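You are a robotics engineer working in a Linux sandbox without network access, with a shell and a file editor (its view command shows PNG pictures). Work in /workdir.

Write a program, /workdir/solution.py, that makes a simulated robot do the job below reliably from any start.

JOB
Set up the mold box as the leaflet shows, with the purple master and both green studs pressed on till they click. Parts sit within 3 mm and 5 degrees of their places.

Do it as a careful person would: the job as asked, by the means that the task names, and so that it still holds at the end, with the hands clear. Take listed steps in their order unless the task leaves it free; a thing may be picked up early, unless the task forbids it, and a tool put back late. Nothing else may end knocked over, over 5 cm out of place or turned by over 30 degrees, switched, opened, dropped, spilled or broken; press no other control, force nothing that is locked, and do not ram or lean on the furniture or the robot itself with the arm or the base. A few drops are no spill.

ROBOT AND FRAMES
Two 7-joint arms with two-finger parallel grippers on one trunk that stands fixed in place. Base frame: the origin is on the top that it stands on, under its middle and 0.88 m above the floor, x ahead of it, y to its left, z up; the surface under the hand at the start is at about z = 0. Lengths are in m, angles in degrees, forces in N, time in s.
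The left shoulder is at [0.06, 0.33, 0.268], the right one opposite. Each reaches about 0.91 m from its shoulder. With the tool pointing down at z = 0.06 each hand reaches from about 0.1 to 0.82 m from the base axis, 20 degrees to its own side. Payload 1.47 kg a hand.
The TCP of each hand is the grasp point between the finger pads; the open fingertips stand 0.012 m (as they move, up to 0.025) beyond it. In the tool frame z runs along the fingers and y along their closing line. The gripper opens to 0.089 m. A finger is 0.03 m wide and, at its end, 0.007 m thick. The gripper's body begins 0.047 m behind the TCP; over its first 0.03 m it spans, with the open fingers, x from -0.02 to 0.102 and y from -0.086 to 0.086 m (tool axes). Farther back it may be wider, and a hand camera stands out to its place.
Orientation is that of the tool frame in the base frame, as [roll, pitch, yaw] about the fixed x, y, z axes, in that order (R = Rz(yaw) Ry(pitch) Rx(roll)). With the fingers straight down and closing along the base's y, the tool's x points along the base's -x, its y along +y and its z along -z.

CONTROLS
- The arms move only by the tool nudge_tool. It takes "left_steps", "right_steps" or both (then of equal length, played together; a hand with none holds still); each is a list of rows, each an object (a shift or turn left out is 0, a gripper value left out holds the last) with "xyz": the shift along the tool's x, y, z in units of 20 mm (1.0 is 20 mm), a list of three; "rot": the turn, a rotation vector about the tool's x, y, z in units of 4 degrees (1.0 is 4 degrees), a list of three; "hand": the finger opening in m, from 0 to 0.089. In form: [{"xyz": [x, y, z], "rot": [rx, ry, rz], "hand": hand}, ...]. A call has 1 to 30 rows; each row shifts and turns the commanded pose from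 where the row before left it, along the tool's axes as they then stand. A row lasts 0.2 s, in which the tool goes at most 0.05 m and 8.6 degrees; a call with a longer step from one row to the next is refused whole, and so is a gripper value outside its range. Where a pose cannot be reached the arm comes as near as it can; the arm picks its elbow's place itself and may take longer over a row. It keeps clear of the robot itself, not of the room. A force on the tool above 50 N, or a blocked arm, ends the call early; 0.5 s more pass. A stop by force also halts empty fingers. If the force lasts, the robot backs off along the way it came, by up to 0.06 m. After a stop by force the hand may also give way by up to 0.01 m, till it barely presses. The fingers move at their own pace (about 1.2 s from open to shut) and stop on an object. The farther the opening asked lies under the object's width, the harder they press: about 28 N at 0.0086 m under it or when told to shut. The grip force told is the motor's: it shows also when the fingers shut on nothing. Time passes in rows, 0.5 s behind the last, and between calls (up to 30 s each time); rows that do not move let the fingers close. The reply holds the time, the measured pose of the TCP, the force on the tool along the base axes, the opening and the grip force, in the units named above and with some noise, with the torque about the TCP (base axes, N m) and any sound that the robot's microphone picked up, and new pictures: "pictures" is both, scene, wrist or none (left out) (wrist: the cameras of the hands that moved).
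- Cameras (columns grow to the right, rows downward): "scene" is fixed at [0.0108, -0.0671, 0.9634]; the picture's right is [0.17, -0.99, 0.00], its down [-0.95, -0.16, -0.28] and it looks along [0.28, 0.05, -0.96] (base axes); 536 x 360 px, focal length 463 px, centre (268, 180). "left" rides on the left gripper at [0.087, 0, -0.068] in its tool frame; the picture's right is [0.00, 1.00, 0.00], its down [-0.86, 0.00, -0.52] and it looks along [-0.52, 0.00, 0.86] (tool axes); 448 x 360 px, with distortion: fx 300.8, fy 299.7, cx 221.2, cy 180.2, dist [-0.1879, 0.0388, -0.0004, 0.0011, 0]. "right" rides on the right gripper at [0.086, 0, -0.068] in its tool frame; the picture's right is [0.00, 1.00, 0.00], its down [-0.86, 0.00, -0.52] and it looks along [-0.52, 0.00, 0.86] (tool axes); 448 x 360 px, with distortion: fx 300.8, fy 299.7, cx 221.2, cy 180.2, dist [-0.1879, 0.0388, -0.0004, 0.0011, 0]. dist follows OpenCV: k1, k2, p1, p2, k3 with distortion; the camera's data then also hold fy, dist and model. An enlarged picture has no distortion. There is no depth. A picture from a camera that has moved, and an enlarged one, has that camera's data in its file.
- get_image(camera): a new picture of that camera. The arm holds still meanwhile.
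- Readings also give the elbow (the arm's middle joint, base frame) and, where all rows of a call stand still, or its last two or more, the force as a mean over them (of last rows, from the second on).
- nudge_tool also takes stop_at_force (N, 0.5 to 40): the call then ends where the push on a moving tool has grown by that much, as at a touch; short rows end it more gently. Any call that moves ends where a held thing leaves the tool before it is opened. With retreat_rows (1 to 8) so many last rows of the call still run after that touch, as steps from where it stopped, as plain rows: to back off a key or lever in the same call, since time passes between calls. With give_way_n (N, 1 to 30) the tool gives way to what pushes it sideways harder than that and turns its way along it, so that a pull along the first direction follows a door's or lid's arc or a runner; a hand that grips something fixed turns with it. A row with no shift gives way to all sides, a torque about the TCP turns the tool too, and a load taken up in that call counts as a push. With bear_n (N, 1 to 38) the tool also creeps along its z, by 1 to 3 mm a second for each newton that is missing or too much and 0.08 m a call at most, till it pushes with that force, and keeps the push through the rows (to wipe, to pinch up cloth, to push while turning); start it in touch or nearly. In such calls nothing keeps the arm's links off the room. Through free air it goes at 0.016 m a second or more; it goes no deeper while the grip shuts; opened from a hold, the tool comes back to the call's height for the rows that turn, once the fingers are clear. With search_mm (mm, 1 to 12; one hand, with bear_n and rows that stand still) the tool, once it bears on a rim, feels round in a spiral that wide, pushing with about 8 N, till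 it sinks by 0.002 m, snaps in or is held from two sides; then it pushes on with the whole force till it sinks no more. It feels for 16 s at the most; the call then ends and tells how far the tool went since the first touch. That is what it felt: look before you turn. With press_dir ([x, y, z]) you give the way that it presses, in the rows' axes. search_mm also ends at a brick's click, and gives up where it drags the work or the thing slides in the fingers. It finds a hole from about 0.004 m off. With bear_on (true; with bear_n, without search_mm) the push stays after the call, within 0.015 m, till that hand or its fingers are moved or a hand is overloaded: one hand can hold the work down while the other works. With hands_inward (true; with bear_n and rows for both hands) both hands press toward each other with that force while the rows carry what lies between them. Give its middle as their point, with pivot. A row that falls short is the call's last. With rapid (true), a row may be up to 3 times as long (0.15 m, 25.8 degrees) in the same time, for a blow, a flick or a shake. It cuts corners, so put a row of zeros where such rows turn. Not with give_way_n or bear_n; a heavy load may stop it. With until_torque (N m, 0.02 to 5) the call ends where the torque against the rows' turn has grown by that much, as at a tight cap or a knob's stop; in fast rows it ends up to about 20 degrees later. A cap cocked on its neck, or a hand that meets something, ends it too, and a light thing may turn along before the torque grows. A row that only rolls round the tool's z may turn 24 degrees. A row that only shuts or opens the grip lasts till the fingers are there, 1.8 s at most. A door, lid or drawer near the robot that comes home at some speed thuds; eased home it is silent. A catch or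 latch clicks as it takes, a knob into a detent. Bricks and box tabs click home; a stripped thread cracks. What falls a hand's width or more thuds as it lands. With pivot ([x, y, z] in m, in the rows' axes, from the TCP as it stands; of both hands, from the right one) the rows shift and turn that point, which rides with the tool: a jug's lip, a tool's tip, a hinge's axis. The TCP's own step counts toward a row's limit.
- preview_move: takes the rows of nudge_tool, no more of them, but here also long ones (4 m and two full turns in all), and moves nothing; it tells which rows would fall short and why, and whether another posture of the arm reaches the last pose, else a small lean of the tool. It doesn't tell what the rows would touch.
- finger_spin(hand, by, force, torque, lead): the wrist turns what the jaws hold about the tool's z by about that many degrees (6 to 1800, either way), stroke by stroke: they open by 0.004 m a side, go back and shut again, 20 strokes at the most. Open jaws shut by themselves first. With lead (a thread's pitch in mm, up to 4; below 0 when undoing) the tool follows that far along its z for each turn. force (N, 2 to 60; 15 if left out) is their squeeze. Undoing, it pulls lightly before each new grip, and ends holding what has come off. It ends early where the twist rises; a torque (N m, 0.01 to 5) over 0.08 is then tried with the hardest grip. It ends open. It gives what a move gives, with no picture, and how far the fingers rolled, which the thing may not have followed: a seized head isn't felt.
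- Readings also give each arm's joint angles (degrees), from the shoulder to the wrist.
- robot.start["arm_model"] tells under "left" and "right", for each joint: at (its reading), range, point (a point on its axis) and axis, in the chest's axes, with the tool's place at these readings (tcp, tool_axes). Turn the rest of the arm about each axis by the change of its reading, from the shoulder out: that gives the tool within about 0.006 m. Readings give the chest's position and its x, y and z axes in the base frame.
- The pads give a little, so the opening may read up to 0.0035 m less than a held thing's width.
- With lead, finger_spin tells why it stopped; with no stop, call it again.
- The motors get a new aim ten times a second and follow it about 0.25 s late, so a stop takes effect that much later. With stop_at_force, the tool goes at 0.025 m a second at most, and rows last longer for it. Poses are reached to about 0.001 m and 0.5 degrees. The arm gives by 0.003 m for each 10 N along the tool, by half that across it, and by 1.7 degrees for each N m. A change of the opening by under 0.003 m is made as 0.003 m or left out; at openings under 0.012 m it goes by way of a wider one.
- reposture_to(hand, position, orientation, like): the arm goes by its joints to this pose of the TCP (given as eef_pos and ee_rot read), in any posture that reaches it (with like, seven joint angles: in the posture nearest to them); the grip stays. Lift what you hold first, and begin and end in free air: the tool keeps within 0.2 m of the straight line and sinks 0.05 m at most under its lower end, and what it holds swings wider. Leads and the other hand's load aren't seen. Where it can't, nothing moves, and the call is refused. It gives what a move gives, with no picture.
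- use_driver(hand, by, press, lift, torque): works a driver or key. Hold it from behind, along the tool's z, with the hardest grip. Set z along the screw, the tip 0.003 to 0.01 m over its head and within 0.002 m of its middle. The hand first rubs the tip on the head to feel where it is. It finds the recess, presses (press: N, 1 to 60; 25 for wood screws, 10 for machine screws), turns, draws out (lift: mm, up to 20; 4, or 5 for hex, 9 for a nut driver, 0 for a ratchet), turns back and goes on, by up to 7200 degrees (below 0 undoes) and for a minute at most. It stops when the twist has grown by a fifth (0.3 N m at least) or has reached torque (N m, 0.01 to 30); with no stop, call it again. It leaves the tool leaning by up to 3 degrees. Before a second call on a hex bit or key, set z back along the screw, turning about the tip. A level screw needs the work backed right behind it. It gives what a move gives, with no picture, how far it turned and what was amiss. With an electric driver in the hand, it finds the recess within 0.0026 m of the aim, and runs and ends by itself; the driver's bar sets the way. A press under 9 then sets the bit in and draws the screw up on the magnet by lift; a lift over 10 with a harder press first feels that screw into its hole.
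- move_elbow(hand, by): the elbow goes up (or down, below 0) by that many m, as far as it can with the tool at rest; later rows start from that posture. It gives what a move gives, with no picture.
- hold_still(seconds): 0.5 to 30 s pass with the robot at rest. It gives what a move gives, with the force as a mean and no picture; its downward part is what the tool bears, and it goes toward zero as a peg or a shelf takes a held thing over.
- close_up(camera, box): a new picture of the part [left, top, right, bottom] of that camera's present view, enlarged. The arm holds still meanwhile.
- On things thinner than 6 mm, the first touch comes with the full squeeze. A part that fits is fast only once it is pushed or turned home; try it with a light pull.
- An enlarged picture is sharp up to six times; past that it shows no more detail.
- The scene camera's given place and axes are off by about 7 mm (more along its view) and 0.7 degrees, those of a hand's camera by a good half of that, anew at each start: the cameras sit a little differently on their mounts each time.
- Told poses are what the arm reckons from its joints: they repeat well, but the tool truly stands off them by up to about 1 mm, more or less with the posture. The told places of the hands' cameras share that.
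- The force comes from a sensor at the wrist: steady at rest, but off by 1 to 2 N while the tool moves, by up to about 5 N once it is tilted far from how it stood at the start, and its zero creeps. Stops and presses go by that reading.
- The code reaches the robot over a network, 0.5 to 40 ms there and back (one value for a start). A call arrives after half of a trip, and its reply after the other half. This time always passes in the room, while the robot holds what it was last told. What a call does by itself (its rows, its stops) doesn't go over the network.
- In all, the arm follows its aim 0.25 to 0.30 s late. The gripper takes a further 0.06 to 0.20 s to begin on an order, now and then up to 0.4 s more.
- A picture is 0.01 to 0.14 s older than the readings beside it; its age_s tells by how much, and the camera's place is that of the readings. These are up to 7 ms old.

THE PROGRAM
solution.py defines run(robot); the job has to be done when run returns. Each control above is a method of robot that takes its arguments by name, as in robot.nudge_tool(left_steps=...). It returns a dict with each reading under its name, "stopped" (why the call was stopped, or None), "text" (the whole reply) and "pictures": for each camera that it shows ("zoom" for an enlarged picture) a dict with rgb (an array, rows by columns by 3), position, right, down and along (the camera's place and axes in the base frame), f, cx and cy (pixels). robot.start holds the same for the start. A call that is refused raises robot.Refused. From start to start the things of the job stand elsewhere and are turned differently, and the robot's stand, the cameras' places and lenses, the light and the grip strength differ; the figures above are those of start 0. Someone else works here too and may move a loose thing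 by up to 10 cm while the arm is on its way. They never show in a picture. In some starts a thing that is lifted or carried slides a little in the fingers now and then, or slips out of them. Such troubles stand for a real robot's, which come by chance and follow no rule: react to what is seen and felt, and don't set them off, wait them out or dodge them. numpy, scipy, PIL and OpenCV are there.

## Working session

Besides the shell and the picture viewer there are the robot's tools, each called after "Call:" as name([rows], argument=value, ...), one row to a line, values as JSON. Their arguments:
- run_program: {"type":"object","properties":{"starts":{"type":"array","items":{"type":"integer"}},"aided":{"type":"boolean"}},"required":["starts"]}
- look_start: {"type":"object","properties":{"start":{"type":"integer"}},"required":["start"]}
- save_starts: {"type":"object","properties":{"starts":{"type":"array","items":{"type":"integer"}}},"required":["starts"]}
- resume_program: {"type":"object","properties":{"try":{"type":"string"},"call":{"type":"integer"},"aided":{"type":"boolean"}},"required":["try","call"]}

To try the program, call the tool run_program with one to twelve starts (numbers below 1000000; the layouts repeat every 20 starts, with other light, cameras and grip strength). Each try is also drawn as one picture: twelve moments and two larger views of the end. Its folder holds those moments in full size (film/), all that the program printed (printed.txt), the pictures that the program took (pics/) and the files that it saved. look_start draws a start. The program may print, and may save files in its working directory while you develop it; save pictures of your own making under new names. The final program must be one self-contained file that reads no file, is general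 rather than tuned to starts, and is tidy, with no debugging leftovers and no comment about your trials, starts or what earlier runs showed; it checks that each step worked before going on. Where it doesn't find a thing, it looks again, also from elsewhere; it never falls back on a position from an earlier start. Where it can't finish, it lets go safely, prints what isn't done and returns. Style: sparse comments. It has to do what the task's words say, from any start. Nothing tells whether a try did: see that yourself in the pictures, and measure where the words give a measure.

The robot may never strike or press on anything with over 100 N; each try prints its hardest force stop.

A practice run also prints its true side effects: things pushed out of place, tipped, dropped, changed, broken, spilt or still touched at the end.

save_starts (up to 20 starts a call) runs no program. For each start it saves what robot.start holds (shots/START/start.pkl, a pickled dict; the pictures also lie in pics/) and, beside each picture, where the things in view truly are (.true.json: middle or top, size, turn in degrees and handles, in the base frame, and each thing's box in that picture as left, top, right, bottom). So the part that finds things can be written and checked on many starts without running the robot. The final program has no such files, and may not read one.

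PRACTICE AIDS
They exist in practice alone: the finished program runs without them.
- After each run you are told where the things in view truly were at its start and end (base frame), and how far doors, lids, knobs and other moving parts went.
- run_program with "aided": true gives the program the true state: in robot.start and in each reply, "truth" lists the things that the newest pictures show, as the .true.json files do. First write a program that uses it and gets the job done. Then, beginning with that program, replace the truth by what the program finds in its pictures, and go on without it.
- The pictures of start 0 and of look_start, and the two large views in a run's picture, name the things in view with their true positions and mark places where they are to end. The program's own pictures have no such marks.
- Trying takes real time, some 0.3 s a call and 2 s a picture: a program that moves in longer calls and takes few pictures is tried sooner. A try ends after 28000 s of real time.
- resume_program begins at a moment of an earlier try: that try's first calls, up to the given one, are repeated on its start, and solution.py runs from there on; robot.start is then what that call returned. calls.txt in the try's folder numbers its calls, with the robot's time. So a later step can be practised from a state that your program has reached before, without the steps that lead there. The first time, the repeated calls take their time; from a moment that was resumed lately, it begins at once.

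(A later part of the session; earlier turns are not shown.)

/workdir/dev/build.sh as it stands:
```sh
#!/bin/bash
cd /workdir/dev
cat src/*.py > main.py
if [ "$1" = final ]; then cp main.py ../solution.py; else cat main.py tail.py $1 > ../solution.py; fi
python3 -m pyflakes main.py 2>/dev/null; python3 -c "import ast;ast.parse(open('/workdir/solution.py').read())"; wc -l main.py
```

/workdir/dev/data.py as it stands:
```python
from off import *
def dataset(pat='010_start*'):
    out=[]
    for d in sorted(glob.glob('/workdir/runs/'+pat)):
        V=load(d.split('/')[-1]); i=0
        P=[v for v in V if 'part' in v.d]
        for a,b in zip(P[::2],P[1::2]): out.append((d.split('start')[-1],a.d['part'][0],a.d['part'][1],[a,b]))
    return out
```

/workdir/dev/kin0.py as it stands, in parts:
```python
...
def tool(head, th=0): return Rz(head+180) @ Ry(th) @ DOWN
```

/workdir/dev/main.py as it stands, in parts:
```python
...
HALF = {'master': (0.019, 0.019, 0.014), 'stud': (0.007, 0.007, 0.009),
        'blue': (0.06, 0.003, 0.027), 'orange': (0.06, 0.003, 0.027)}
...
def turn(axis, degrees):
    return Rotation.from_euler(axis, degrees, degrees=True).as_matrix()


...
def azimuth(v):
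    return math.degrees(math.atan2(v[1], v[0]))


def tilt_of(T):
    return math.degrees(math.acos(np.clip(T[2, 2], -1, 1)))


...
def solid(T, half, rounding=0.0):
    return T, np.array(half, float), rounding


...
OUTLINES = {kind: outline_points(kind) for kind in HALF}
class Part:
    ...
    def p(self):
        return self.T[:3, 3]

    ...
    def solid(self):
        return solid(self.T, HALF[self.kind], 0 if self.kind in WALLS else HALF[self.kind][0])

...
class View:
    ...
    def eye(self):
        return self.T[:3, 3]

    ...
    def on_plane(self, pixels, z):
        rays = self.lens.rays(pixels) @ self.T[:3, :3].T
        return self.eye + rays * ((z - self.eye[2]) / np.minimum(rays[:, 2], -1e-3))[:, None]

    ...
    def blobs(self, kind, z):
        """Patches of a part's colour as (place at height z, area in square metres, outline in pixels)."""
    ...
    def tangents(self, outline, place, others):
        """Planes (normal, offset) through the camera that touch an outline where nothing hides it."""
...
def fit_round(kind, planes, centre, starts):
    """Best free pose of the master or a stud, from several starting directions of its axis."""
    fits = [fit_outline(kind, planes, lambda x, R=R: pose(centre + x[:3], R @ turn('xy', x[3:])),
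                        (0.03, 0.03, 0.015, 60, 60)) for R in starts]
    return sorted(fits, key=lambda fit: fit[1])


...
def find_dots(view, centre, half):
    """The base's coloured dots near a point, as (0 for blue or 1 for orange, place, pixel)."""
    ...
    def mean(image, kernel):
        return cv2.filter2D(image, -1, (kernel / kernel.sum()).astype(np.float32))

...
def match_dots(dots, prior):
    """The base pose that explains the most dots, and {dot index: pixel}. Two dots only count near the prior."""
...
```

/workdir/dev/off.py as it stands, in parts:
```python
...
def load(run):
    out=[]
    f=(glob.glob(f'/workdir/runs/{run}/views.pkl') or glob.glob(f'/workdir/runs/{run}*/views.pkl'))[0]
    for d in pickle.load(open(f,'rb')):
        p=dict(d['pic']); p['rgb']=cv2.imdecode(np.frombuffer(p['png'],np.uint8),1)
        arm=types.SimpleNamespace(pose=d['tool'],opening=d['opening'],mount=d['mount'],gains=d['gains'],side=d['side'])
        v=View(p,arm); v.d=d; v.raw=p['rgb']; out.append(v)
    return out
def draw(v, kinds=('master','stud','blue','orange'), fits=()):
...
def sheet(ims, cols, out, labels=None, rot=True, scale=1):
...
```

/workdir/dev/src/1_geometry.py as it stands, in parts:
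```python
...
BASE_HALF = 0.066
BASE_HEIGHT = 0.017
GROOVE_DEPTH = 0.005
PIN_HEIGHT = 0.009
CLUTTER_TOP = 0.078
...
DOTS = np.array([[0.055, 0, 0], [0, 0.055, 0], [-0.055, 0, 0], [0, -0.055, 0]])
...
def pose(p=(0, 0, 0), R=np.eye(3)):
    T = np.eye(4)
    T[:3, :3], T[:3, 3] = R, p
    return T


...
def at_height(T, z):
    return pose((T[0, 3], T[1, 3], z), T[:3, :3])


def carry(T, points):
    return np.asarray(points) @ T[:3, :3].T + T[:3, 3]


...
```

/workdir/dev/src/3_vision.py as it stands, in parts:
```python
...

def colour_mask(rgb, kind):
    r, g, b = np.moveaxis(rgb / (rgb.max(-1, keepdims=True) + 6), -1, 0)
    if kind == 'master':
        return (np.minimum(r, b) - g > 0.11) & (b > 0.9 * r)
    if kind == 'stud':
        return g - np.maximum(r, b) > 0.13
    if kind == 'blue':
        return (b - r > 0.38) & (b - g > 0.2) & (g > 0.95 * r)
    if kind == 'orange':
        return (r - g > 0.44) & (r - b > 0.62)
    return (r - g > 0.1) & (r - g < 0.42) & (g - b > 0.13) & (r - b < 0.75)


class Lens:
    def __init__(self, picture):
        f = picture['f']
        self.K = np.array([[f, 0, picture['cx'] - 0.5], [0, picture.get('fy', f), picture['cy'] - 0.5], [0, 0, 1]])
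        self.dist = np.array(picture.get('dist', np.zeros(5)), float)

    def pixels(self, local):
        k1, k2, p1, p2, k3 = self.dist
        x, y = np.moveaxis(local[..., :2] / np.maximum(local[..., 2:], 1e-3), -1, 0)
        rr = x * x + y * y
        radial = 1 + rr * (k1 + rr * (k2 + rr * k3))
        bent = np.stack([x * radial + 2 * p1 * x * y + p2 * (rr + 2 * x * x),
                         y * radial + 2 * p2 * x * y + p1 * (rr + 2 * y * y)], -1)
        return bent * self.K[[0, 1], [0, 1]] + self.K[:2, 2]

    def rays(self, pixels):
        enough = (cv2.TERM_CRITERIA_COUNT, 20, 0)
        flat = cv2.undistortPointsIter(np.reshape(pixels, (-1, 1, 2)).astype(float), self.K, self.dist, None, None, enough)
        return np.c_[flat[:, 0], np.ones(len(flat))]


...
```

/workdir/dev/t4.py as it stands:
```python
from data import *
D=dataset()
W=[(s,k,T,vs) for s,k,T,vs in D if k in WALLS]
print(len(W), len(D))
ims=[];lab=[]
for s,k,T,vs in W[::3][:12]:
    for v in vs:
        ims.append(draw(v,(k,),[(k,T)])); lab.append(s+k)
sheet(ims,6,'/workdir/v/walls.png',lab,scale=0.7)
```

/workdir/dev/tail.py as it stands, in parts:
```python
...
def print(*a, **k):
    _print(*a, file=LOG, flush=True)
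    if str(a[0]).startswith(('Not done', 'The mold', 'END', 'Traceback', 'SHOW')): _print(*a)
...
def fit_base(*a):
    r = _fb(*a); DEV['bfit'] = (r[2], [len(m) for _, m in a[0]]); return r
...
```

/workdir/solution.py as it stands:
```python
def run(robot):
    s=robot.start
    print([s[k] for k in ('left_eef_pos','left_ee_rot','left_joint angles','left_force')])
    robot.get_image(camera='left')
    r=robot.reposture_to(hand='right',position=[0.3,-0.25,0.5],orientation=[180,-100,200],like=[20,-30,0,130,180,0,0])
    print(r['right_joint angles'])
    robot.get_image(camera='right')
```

View /workdir/v/chroma.png

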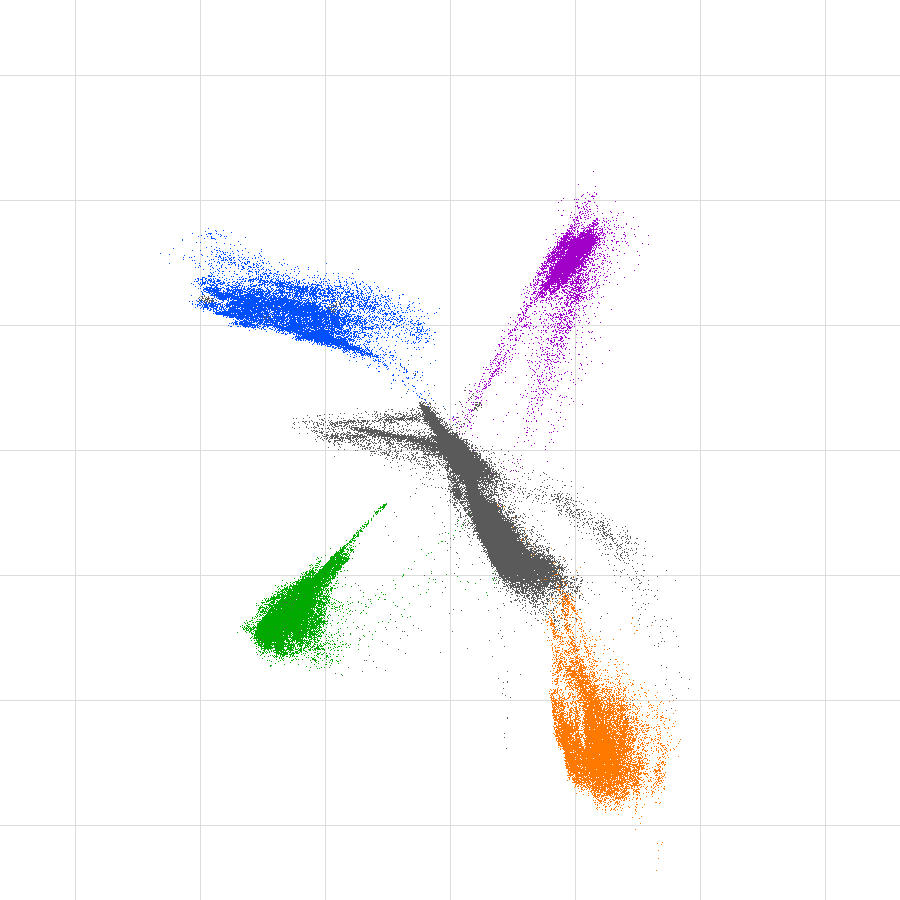

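```bash
cd /workdir/dev && python3 - <<'EOF'
import re
s=open('src/3_vision.py').read()
a=s.index('def colour_mask'); b=s.index('class Lens')
s=s[:a]+'''def colour_mask(rgb, kind):
    r, g, b = np.moveaxis(np.log(rgb + 4), -1, 0)
    red, blue = r - g, b - g
    if kind == 'master':
        return (red + 0.55 * blue > 0.22) & (blue > 0.25 * red - 0.14) & (red > 0.12)
    if kind == 'stud':
        return (red + 0.5 * blue < -0.2) & (blue < 0.25 * red)
    if kind == 'blue':
        return (blue - 0.2 * red > 0.28) & (red < 0.02)
    if kind == 'orange':
        return (blue + 0.7 * np.maximum(red - 0.5, 0) < -0.64) & (red > 0.33)
    return (red > 0.1) & (red < 0.5) & (blue < -0.15) & (blue > -0.7)


'''+s[b:]
open('src/3_vision.py','w').write(s)
EOF
./build.sh; python3 t4.py
cat > t6.py <<'EOF'
from data import *
D=dataset()
for kind in ('master','stud'):
    ims=[];lab=[]
    for s,k,T,vs in D:
        if k!=kind: continue
        for v in vs:
            ims.append(draw(v,(k,))[30:-30,70:-70]); lab.append(s+k)
    sheet(ims,6 if kind=='master' else 8,f'/workdir/v/{kind}.png',lab,scale=0.8 if kind=='master' else 0.65)
EOF
python3 t6.py
```

```text
1232 main.py
33 58
```

View /workdir/v/walls.png

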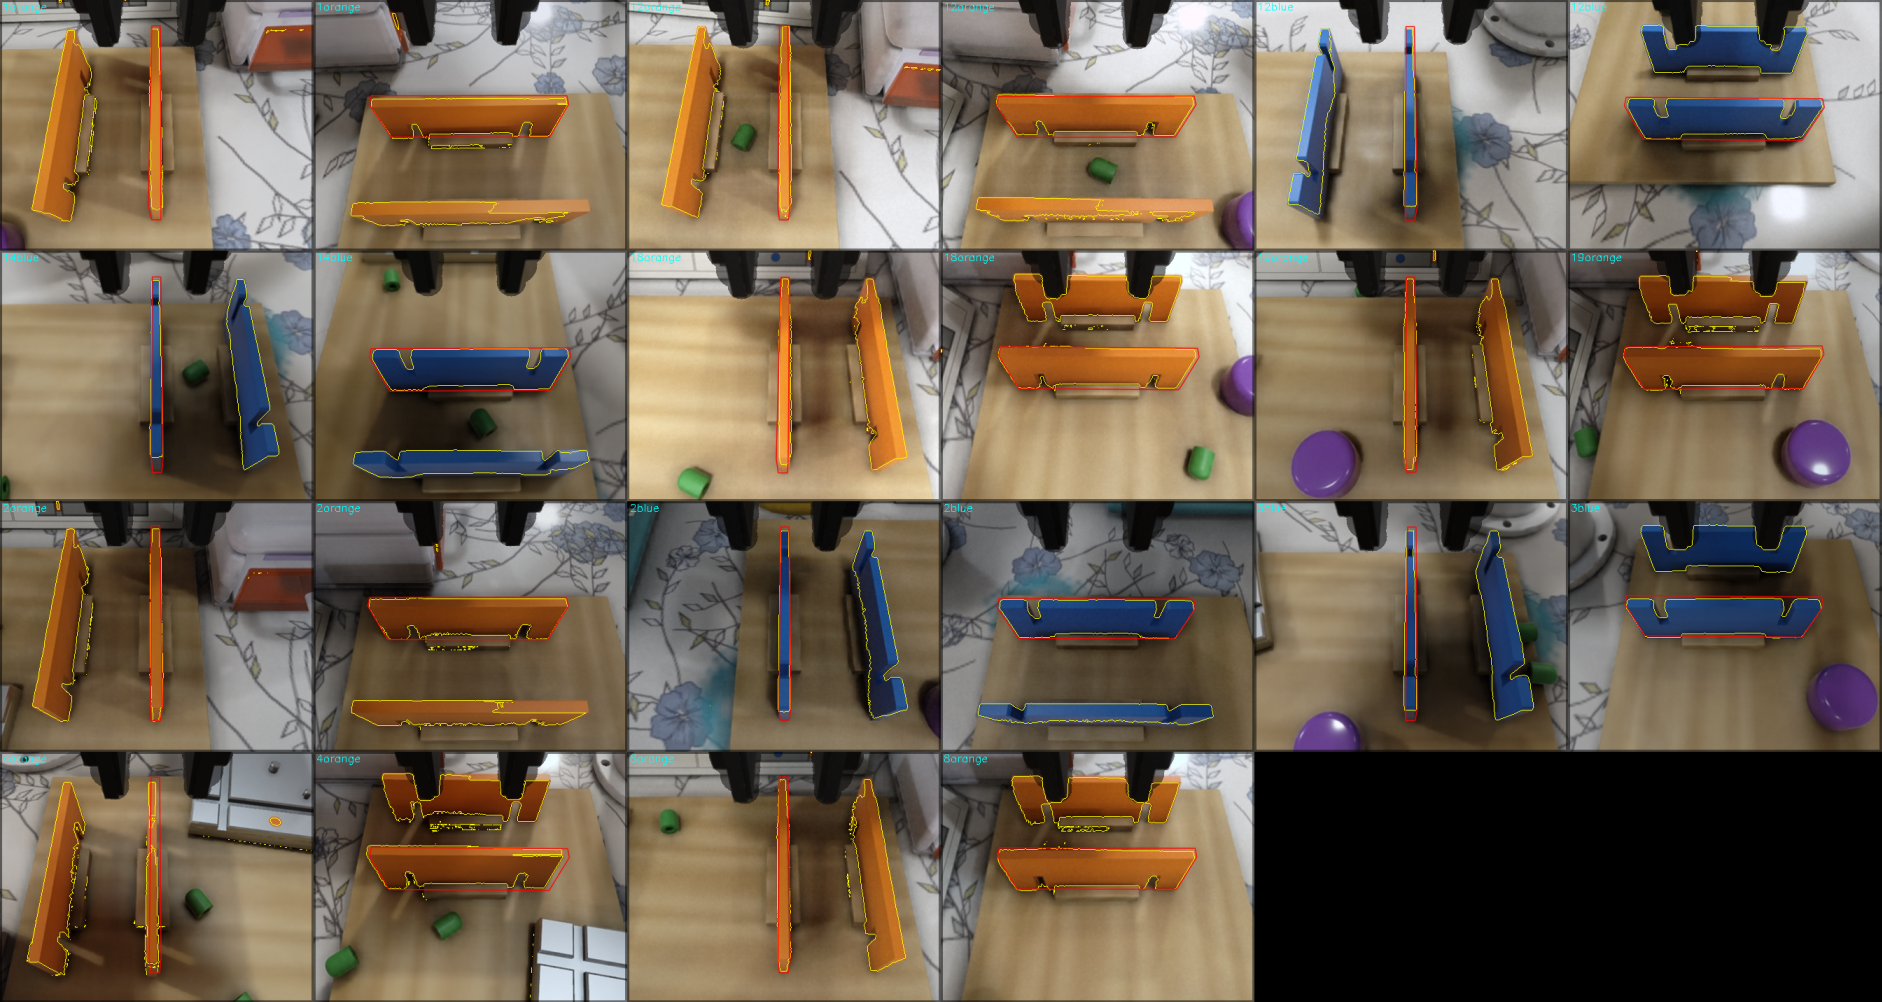

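View /workdir/v/master.png

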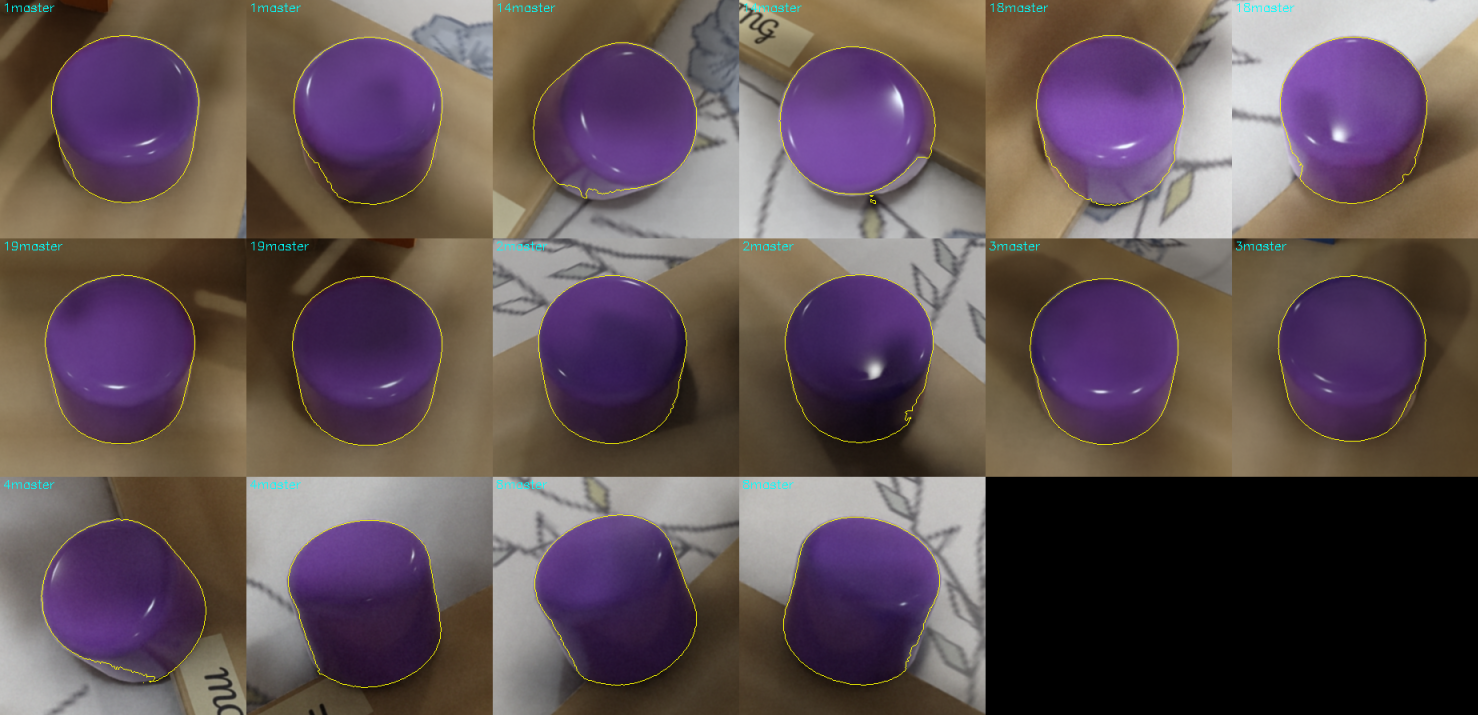

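View /workdir/v/stud.png

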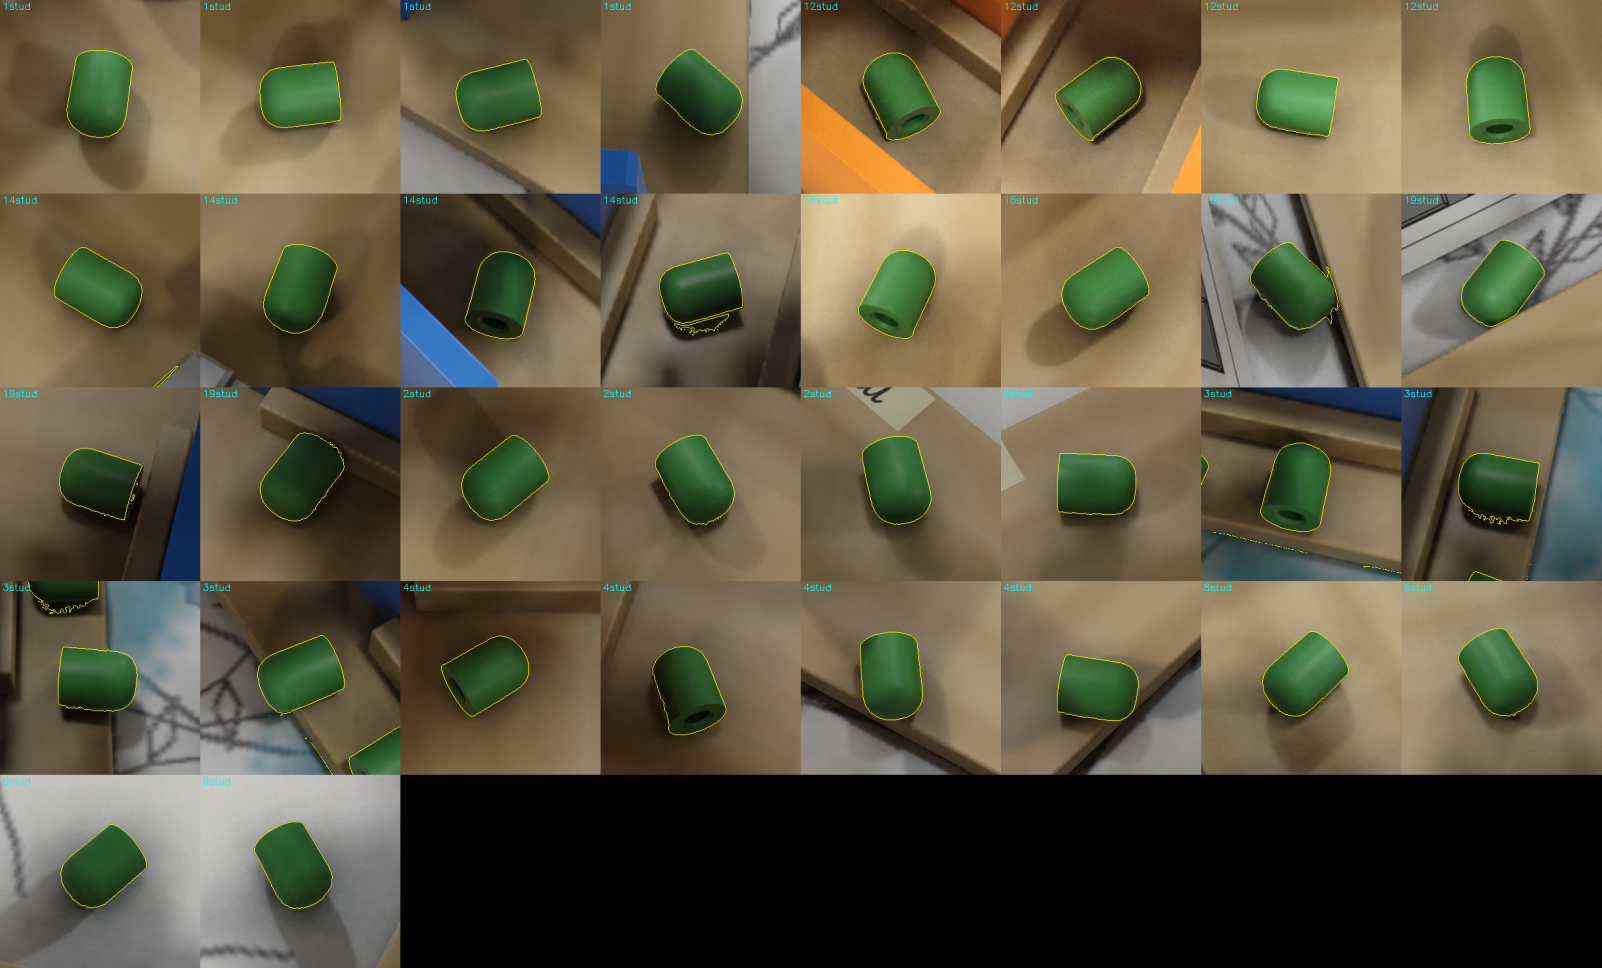

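```bash
cd /workdir/dev && sed -i 's/red + 0.5 \* blue < -0.2) \& (blue < 0.25 \* red)/red + 0.5 * blue < -0.27) \& (blue < 0.25 * red)/' src/3_vision.py && ./build.sh && cat > t7.py <<'EOF'
from data import *
import main
D=dataset()
def pts(kind,edge,grow=0,edge2=None):
    x, y, z = HALF[kind]; x+=grow; z+=grow
    arc = np.linspace(0, np.pi / 2, 7)
    e2=edge2 or edge
    rings = [(x, -z)] + list(zip(x - edge + edge * np.cos(arc), z - e2 + e2 * np.sin(arc)))
    around = np.linspace(0, 2 * np.pi, 40, endpoint=False)
    return np.array([(r * math.cos(a), r * math.sin(a), h) for r, h in rings for a in around])
def planes(k,T,vs):
    P=[]
    for v in vs:
        bl=[b for b in v.blobs(k,T[2,3]) if b[1]>HALF[k][1]*HALF[k][2]]
        place,_,o=min(bl,key=lambda b:np.linalg.norm(b[0]-T[:3,3]))
        P.append(v.tangents(o,place,[Part(kk,TT).solid() for kk,TT,_ in v.d['parts'] if np.linalg.norm(TT[:3,3]-T[:3,3])>0.003]))
    return np.vstack(P)
starts = [np.eye(3), turn('x', 180)] + [turn('yz', (90, a)) for a in range(0, 360, 45)]
for kind,edges in (('master',(0.003,0.004,0.005,0.006,0.007,0.008)),('stud',(0.004,0.0045,0.005,0.0055,0.006))):
    S=[(s,T,planes(k,T,vs)) for s,k,T,vs in D if k==kind]
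    OUTLINES[kind]=pts(kind,0.005)
    best=[]
    for s,T,P in S:
        f=fit_round(kind,P,T[:3,3],starts)
        b=f[0][0]; alt=[m for TT,m in f if TT[:3,2]@b[:3,2]<0.8]
        best.append(b)
        print(s,kind,len(P),((b[:3,3]-T[:3,3])*1000).round(1),'tilt %.0f az %.0f'%(tilt_of(b),azimuth(b[:3,2])),'%.2f alt %.2f'%(f[0][1],alt[0] if alt else 9))
    for e in edges:
        row=[]
        for g in (-0.0002,0,0.0002):
            OUTLINES[kind]=pts(kind,e,g)
            row.append(np.mean([fit_round(kind,P,b[:3,3],[b[:3,:3]])[0][1] for (s,T,P),b in zip(S,best)]))
        print(e,np.round(row,3))
EOF
python3 t7.py
```

```text
1232 main.py
1 master 96 [-0.7 -0.7 -1.3] tilt 3 az 36 0.33 alt 0.34
14 master 96 [-0.8  0.7 -1.8] tilt 25 az 179 0.32 alt 0.32
18 master 96 [ 0.4 -1.  -1.3] tilt 3 az -33 0.36 alt 0.38
19 master 96 [ 0.5  0.4 -1.3] tilt 1 az 110 0.09 alt 0.11
2 master 96 [-0.8 -0.5 -1.4] tilt 1 az -19 0.15 alt 0.21
3 master 96 [-0.5 -0.5 -5.4] tilt 179 az -88 0.14 alt 0.15
4 master 96 [ 0.  -1.8 -1.2] tilt 22 az 179 0.28 alt 0.46
8 master 96 [ 0.2  0.1 -1.8] tilt 24 az 179 0.18 alt 0.48
0.003 [0.208 0.424 0.672]
0.004 [0.179 0.306 0.561]
0.005 [0.233 0.229 0.445]
0.006 [0.341 0.227 0.341]
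0.007 [0.471 0.297 0.293]
0.008 [0.608 0.405 0.316]
1 stud 96 [-0.   0.1 -0.8] tilt 89 az 38 0.07 alt 0.78
1 stud 96 [-0.8 -0.2 -0.6] tilt 90 az 136 0.09 alt 0.90
12 stud 96 [ 1.4 -0.4 -1.5] tilt 89 az -20 0.15 alt 0.77
12 stud 96 [-0.3  0.2 -2. ] tilt 91 az 79 0.13 alt 0.81
14 stud 96 [ 0.7 -0.9 -0.3] tilt 89 az -79 0.07 alt 0.70
14 stud 96 [-0.3 -1.1 -1.7] tilt 93 az -58 0.26 alt 0.75
18 stud 96 [ 0.3 -0.  -1.5] tilt 89 az 67 0.05 alt 0.80
19 stud 96 [ 0.7  0.3 -0.4] tilt 85 az 116 0.34 alt 0.81
19 stud 96 [ 0.1  0.1 -0.3] tilt 84 az -93 0.28 alt 0.52
2 stud 96 [-0.6 -0.5 -1. ] tilt 90 az 57 0.05 alt 0.71
2 stud 96 [-0.8 -0.3 -1. ] tilt 89 az 57 0.10 alt 0.80
3 stud 96 [ 0.5 -1.2 -0.9] tilt 91 az -87 0.18 alt 0.79
3 stud 96 [ 0.1 -0.9 -0.8] tilt 91 az 85 0.23 alt 0.95
4 stud 96 [ 2.7 -2.3 -2.2] tilt 89 az -147 0.25 alt 0.80
4 stud 96 [ 1.5 -1.7 -2.2] tilt 89 az 35 0.08 alt 0.80
8 stud 96 [ 0.1  0.3 -1.1] tilt 90 az 15 0.11 alt 0.67
8 stud 96 [-0.2  0.5 -1.5] tilt 88 az -33 0.28 alt 0.73
0.004 [0.127 0.372 0.807]
0.0045 [0.143 0.247 0.678]
0.005 [0.218 0.16  0.546]
0.0055 [0.337 0.13  0.413]
0.006 [0.479 0.161 0.306]
```

```bash
cd /workdir/dev && sed -i 's/^BASE_HEIGHT = 0.017/BASE_HEIGHT = 0.018/; s/^GROOVE_DEPTH = 0.005/GROOVE_DEPTH = 0.006/; s/^PIN_HEIGHT = 0.009/PIN_HEIGHT = 0.008/' src/1_geometry.py && ./build.sh && cat > t8.py <<'EOF'
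from off import *
import glob
for d in sorted(glob.glob('/workdir/runs/010_start*')):
    V=load(d.split('/')[-1])
    for side in ('left','right'):
        C=[v for v in V if 'calibrate' in v.d['tag'] and v.d['side']==side][-6:]
        if not C: continue
        S=[]
        for v in C:
            prior=v.d['base']
            dots=find_dots(v,prior[:3,3],0.085)
            g,m=match_dots(dots,prior)
            if m: S.append((v,m)); G=g
        if len(S)<3: print(d[-8:],side,'few',len(S)); continue
        base,mount,mis=fit_base(S,at_height(G,0.027),pose())
        t=[t for t in C[-1].d['truth'] if t['name']=='grooved base'][0]
        print(d[-8:],side,'mis %.2f'%(mis*1000),(mount[:3,3]*1000).round(1),((base[:3,3]-t['centre'])*1000).round(1),base[2,3].round(4))
        if mis>0.00035:
            for v,m in S:
                v.arm.mount=mount
                e=v.on_plane(list(m.values()),base[2,3])-carry(base,DOTS[list(m)])
                print('    ',v.d['call'],v.d['pic'].get('age_s'),v.tool[:3,3],round(azimuth(v.tool[:3,0])),(e[:,:2]*1000).round(1).tolist())
EOF
python3 t8.py
```

```text
1232 main.py
0_start1 left mis 0.28 [-6.5  2.1  5.4] [-0.6  0.6  5. ] 0.027
0_start1 right mis 0.15 [-4.8 -0.3  5.2] [-0.4 -0.1  5. ] 0.027
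_start10 left mis 0.11 [ 1.1 -3.2  8.9] [0.5 0.7 5. ] 0.027
_start10 right few 0
_start12 left mis 0.12 [ 2.9 -2.7  5.2] [-0.6 -0.8  5. ] 0.027
_start12 right mis 0.22 [-0.2  1.   4.6] [ 0.  -0.3  5. ] 0.027
_start14 left mis 0.31 [-0.8 -3.1 -0.5] [-0.2  0.2  5. ] 0.027
_start14 right mis 0.50 [ 2.7 -2.  -1.3] [-1.2  1.1  5. ] 0.027
     30 0.11 [0.2944 0.0988 0.1248] 180 [[-1.3, -0.4], [-1.7, 0.2], [-2.6, -0.2], [-1.9, -0.7]]
     32 0.114 [0.2949 0.0953 0.1252] 90 [[0.2, -0.1], [0.3, 0.1], [0.2, 0.0], [0.4, -0.1]]
     34 0.102 [0.2903 0.0975 0.125 ] 0 [[-0.2, -0.1], [0.1, -0.3], [-0.0, -0.2], [-0.1, -0.0]]
     36 0.1 [0.2913 0.1041 0.1253] -90 [[0.1, 0.1], [0.3, 0.2], [0.2, 0.2], [0.1, 0.3]]
     38 0.115 [0.2978 0.1027 0.2303] 0 [[-0.1, 0.1], [-0.1, 0.1], [0.1, 0.1], [-0.1, 0.2]]
     41 0.118 [0.2921 0.1048 0.2302] -180 [[0.0, 0.2], [-0.1, 0.2], [-0.3, -0.0], [0.1, 0.1]]
_start18 left mis 0.18 [ 3.1 -0.5  0.8] [-0.  -0.4  5. ] 0.027
_start18 right mis 0.17 [-1.6 -0.  -1. ] [ 0.5 -0.1  5. ] 0.027
_start19 left mis 0.10 [ 3.6 -0.5 -7.5] [ 0.6 -1.7  5. ] 0.027
_start19 right mis 0.09 [ 0.2 -2.2  0.4] [0.5 0.4 5. ] 0.027
0_start2 left mis 0.12 [-0.9  1.9  8.2] [0.2 0.  5. ] 0.027
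0_start2 right mis 0.12 [ 1.8 -1.9 -0.3] [-1.1 -0.1  5. ] 0.027
0_start3 left mis 0.15 [1.1 1.9 7.3] [ 0.1 -1.1  5. ] 0.027
0_start3 right mis 0.13 [-0.9 -2.4  4. ] [0.7 0.2 5. ] 0.027
0_start4 left mis 0.11 [ 2.9  0.7 -1.7] [ 0.  -1.6  5. ] 0.027
0_start4 right mis 0.85 [ 0.7 -0.4 -4.8] [ 3.5 -0.3  5. ] 0.027
     33 0.039 [ 0.1451 -0.1017  0.1248] 180 [[-0.1, 0.0], [0.4, -0.1], [-0.0, -0.1], [-0.1, -0.1]]
     35 0.03 [ 0.1505 -0.1018  0.1254] 90 [[-0.0, -0.2], [0.1, -0.6], [0.2, -0.5], [0.3, -0.2]]
     37 0.024 [ 0.1469 -0.1026  0.1251] 0 [[0.3, -0.3], [0.1, -0.5], [0.1, -0.3], [0.4, -0.3]]
     39 0.019 [ 0.1466 -0.0988  0.1252] -90 [[0.4, -0.1], [0.7, 0.1], [0.6, 0.3], [0.8, -0.3]]
     41 0.04 [ 0.1507 -0.0975  0.2303] 0 [[-0.3, 0.8], [-0.7, 0.6], [-0.6, 0.5], [-0.3, 0.6]]
     44 0.048 [ 0.1459 -0.0978  0.2296] -180 [[-2.6, 1.5], [-2.5, 1.4], [-2.6, 1.3], [-2.5, 1.2]]
0_start8 left mis 0.16 [ 1.  -2.1  0.6] [ 1.8 -0.1  5. ] 0.027
0_start8 right mis 0.09 [ 0.3  2.6 -3.3] [0.8 0.4 5. ] 0.027
```

```bash
cd /workdir/runs && awk '$1>=24 && $1<=33' 010_start14/moves.txt | cut -c1-230; echo; awk '$1>=32 && $1<=46' 010_start4/moves.txt | cut -c1-230; sed -n 28,32p 010_start14/calls.txt | cut -c1-200; cat 010_start10/log.txt | cut -c1-220 | head -20
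```

```text
28 37.5 s reposture_to
29 38.8 s reposture_to
30 38.8 s get_image
31 42.2 s reposture_to
32 42.2 s get_imageawk: fatal: cannot open file `010_start14/moves.txt' for reading: No such file or directory
awk: fatal: cannot open file `010_start4/moves.txt' for reading: No such file or directory
cat: 010_start10/log.txt: No such file or directory
```

```bash
cd /workdir/runs && ls 010_start14 010_start14/pics | head -20; cut -c1-200 010_start10/printed.txt | head -20; cd ../dev; cat > t9.py <<'EOF'
from off import *
ims=[];lab=[]
V=load('010_start14'); 
for v in V:
    if v.d['call'] in (30,32): ims.append(v.raw.copy()); lab.append('14/%d'%v.d['call'])
V=load('010_start4'); 
for v in V:
    if v.d['call'] in (41,44): ims.append(v.raw.copy()); lab.append('4/%d'%v.d['call'])
V=load('010_start10'); 
for v in [v for v in V if v.d['side']=='right'][:1]+V[-3:]:
    ims.append(v.raw.copy()); lab.append('10/%d'%v.d['call']); print(v.d['base'][:3,3] if v.d['base'] is not None else None, v.d['tag'], v.d['mount'][:3,3])
sheet(ims,4,'/workdir/v/cal.png',lab)
EOF
python3 t9.py
```

```text
010_start14:
calls.txt
film
film.png
pics
printed.txt
solution.py
views.pkl

010_start14/pics:
000_left.json
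000_left.png
000_right.json
000_right.png
000_scene.json
000_scene.png
002_right.json
002_right.png
007_right.json
007_right.png
survey board [0.2783 0.0107] -2.0 base [0.2338 0.0084 0.0363] [('master', [0.286, -0.308, 0.023]), ('stud', [0.302, -0.147, 0.018]), ('stud', [0.141, 0.149, 0.018])]
layout 10
STEP #12 prepare [] t=15 cpu=2
calibrated left [ 1.1 -3.7  9.7] [ 0.03 -0.06  0.13] (np.float64(0.00010626148307355989), [4, 4, 4, 4, 4, 4]) err [0.5 0.7 0. ] true [0.231, 0.007, 0.022] yaw 83 tilt 0
STEP #26 prepare [] t=36 cpu=2
Trying again: the base is not where it was
Trying again: the base is not where it was
Trying again: the base is not where it was
Trying again: the base is not where it was
Trying again: the base is not where it was
Trying again: the base is not where it was
Not done: too many setbacks
END calls 41 views 15 cpu 7
None ['run', 'work', 'g', 'survey', 'overview'] [0. 0. 0.]
[0.2315 0.0077 0.026 ] ['g', 'attempt', 'prepare', 'g', 'calibrate'] [0. 0. 0.]
[0.2315 0.0077 0.026 ] ['g', 'attempt', 'prepare', 'g', 'calibrate'] [0. 0. 0.]
[0.2315 0.0077 0.026 ] ['g', 'attempt', 'prepare', 'g', 'calibrate'] [0. 0. 0.]
```

View /workdir/v/cal.png

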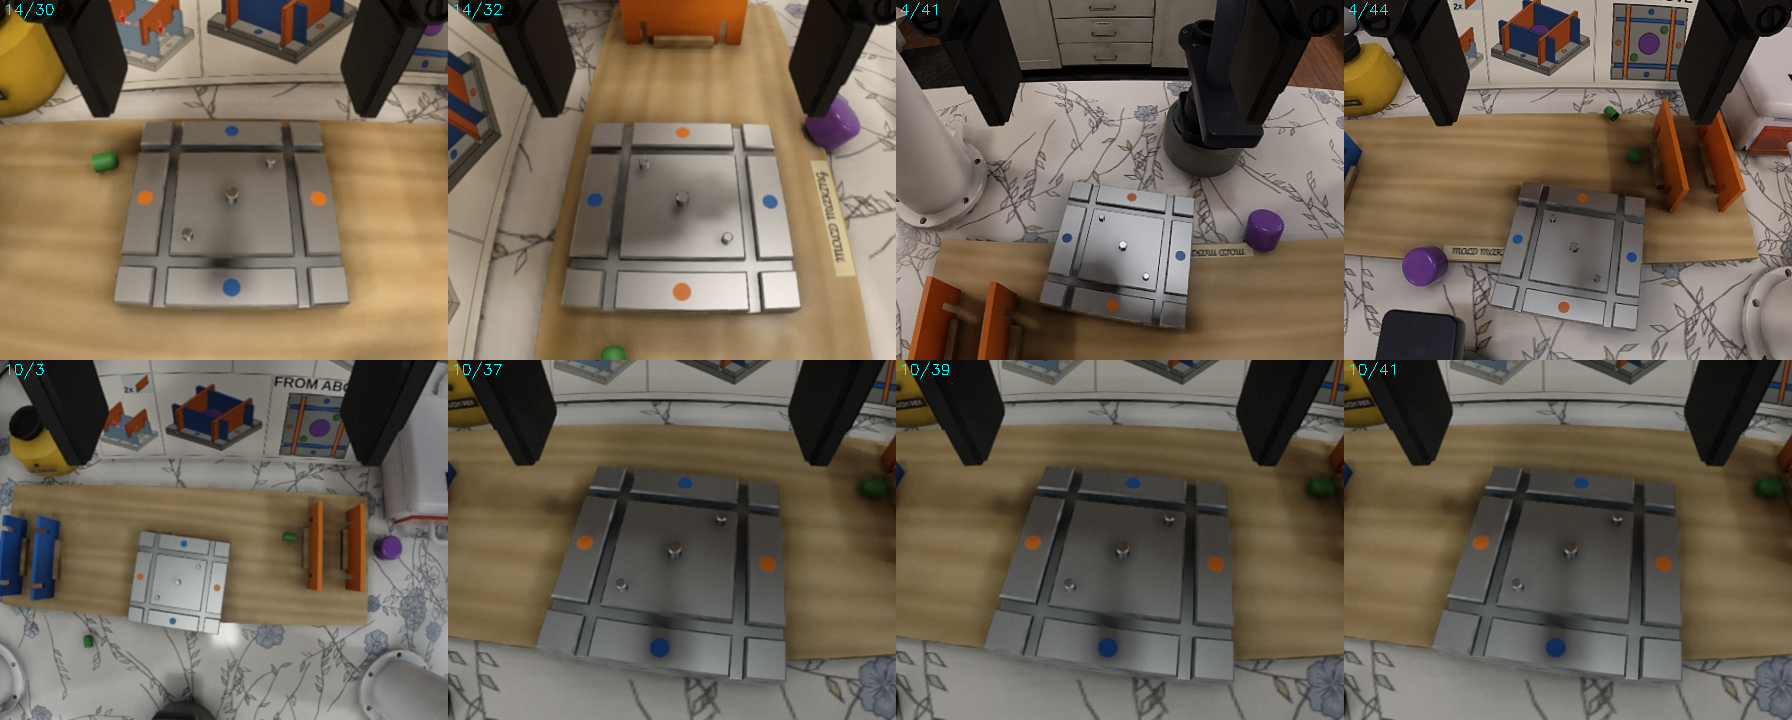

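```bash
cd /workdir/dev; cat > t9.py <<'EOF'
from off import *
V=load('010_start10'); v=V[-1]
d=find_dots(v,v.d['base'][:3,3],0.085)
print([(c,p.round(4)) for c,p,_ in d])
for run,calls in (('010_start14',range(28,42)),('010_start4',range(30,45))):
    for v in load(run):
        if v.d['call'] in calls:
            rel=np.linalg.inv(v.tool)@v.told
            print(run,v.d['call'],(rel[:3,3]*1000).round(2),Rotation.from_matrix(rel[:3,:3]).as_euler('xyz',degrees=True).round(2), Rotation.from_matrix(v.tool[:3,:3]).as_euler('xyz',degrees=True).round(2))
EOF
python3 t9.py; cat ../runs/010_start4/pics/044_right.json; sed -n 28,46p ../runs/010_start4/calls.txt
```

```text
[(0, array([0.1766, 0.0167, 0.026 ])), (0, array([0.2936, 0.0015, 0.026 ])), (1, array([ 0.2275, -0.0494,  0.026 ])), (1, array([0.2428, 0.0677, 0.026 ]))]
010_start14 30 [ 86.32  -0.17 -67.25] [-31.08   0.11  89.93] [-179.9   -0.1  179.7]
010_start14 32 [ 86.8    0.13 -67.4 ] [-31.03  -0.    90.03] [-179.9    0.    90.1]
010_start14 34 [ 86.78  -0.37 -67.45] [-31.23  -0.1   89.92] [-179.9    0.1   -0.3]
010_start14 36 [ 86.23  -0.22 -67.1 ] [-31.25   0.1   89.94] [-179.9   -0.2  -90. ]
010_start14 38 [ 86.96  -0.24 -67.5 ] [-31.2   -0.07  89.99] [-179.8    0.2    0. ]
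010_start14 41 [ 86.44   0.17 -67.4 ] [-31.08   0.06  89.98] [ 179.9   -0.2 -179.9]
010_start4 33 [ 86.32   0.38 -67.45] [-31.19  -0.12  89.89] [-179.9   -0.1 -180. ]
010_start4 35 [ 86.52   0.3  -66.95] [-31.23  -0.01  89.97] [180.   -0.1  90. ]
010_start4 37 [ 86.92  -0.12 -67.35] [-31.19   0.08  89.94] [179.8  -0.1  -0.1]
010_start4 39 [ 86.3   -0.37 -67.4 ] [-31.1    0.07  89.96] [-179.9    0.   -89.9]
010_start4 41 [ 86.98  -0.15 -67.35] [-31.2    0.07  89.89] [180.    0.1   0.1]
010_start4 44 [ 86.64  -0.03 -67.4 ] [-31.11  -0.1   89.92] [ 179.9   -0.2 -179.9]
28 39.3 s get_image
29 41.1 s reposture_to
30 42.5 s reposture_to
31 44.0 s reposture_to
32 45.3 s reposture_to
33 45.4 s get_image
34 47.8 s reposture_to
35 47.9 s get_image
36 50.4 s reposture_to
37 50.4 s get_image
38 53.0 s reposture_to
39 53.0 s get_image
40 55.4 s reposture_to
41 55.4 s get_image
42 57.7 s reposture_to
43 59.9 s reposture_to
44 59.9 s get_image
45 61.9 s reposture_to
46 63.7 s reposture_tocat: ../runs/010_start4/pics/044_right.json: No such file or directory
```

```bash
cd /workdir/dev; python3 - <<'EOF'
import pickle,numpy as np
s=pickle.load(open('/workdir/shots/1/start.pkl','rb'))
for side in ('left','right'):
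    m=s['arm_model'][side]
    print(side,m['range'],m['at']); print(np.round(m['point'],3).tolist()); print(np.round(m['axis'],2).tolist())
for n in range(0,20,2):
    s=pickle.load(open(f'/workdir/shots/{n}/start.pkl','rb'))
    print(n,s['left_eef_pos'],s['left_joint angles'],s['right_eef_pos'],s['right_joint angles'])
EOF
cut -c1-200 ../runs/011_start3/moves.txt 2>/dev/null | head -20
```

```text
left [[-175.0, 175.0], [-116.0, 118.0], [-175.0, 175.0], [-3.0, 181.0], [-175.0, 175.0], [-95.0, 178.0], [-175.0, 175.0]] [32.79, -32.47, -16.14, 124.63, -8.6, 86.86, -160.44]
[[0.06, 0.33, 0.0], [0.06, 0.33, 0.0], [-0.072, 0.415, 0.247], [-0.029, 0.404, 0.274], [0.302, 0.3, 0.332], [0.302, 0.3, 0.332], [0.373, 0.274, 0.235]]
[[0.0, 0.0, -1.0], [0.54, 0.84, 0.0], [0.45, -0.29, -0.84], [0.32, 0.93, -0.15], [-0.94, 0.33, 0.06], [0.33, 0.94, 0.0], [0.0, -0.0, 1.0]]
right [[-175.0, 175.0], [-116.0, 118.0], [-175.0, 175.0], [-3.0, 181.0], [-175.0, 175.0], [-95.0, 178.0], [-175.0, 175.0]] [49.1, -17.11, -11.32, 118.34, -3.39, 78.47, -141.05]
[[0.06, -0.33, 0.0], [0.06, -0.33, 0.0], [0.004, -0.395, 0.28], [0.044, -0.365, 0.295], [0.32, -0.148, 0.303], [0.32, -0.148, 0.303], [0.379, -0.1, 0.206]]
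[[0.0, 0.0, 1.0], [-0.76, 0.65, 0.0], [-0.19, -0.22, 0.96], [-0.62, 0.78, 0.06], [0.76, 0.62, -0.2], [-0.63, 0.78, -0.0], [0.0, 0.0, -1.0]]
0 [0.4377, 0.1498, 0.2741] [39.8, -11.6, -13.1, 121.3, -2.7, 70.1, -152.1] [0.3966, -0.2381, 0.3293] [76.2, -39.3, -43.3, 123.1, -25.7, 87.9, -138.8]
2 [0.4626, -0.0205, 0.3467] [34.2, 11.6, 7.9, 83.3, -1.6, 85.2, -137.9] [0.372, -0.5218, 0.317] [-58.5, -24.0, 21.9, 123.8, 9.0, 78.8, 140.0]
4 [0.3918, -0.0024, 0.2758] [40.8, -1.6, 4.2, 110.9, 0.1, 70.6, -135.1] [0.375, -0.5193, 0.3402] [-58.5, -23.9, 21.9, 120.0, 8.8, 82.0, 140.6]
6 [0.3777, 0.1023, 0.3505] [43.4, -17.0, -6.6, 114.1, -1.9, 82.8, -142.6] [0.3834, -0.2594, 0.322] [73.0, -43.7, -41.7, 126.8, -27.4, 88.8, -139.1]
8 [0.3801, 0.0955, 0.306] [37.5, -16.0, -1.2, 120.6, -0.3, 75.4, -143.5] [0.4168, -0.2012, 0.3107] [80.7, -31.9, -47.4, 121.7, -23.2, 81.8, -138.5]
10 [0.4434, 0.1331, 0.2828] [52.0, -10.0, -23.0, 117.8, -4.1, 71.5, -149.4] [0.3594, -0.2916, 0.359] [73.7, -51.2, -38.4, 123.6, -29.4, 99.2, -137.8]
12 [0.4624, -0.0091, 0.2532] [30.1, 10.2, 11.0, 100.5, -2.1, 69.6, -138.4] [0.4346, -0.3303, 0.2538] [72.6, -43.0, -57.1, 129.8, -35.9, 79.3, -148.3]
14 [0.3294, 0.2117, 0.3573] [52.6, -38.2, -19.1, 126.7, -11.7, 89.9, -142.6] [0.3629, -0.1464, 0.3272] [61.0, -26.9, -23.3, 123.9, -10.5, 81.3, -138.4]
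16 [0.3991, 0.234, 0.3321] [82.9, -42.2, -46.2, 121.8, -29.1, 90.2, -135.0] [0.3843, -0.0743, 0.3082] [40.9, -12.9, -2.4, 117.3, -0.5, 75.6, -141.3]
18 [0.378, 0.1026, 0.3471] [43.5, -17.1, -6.7, 114.7, -1.9, 82.2, -142.6] [0.4182, -0.1978, 0.3176] [81.0, -31.1, -47.2, 120.3, -22.5, 82.6, -138.7]
```

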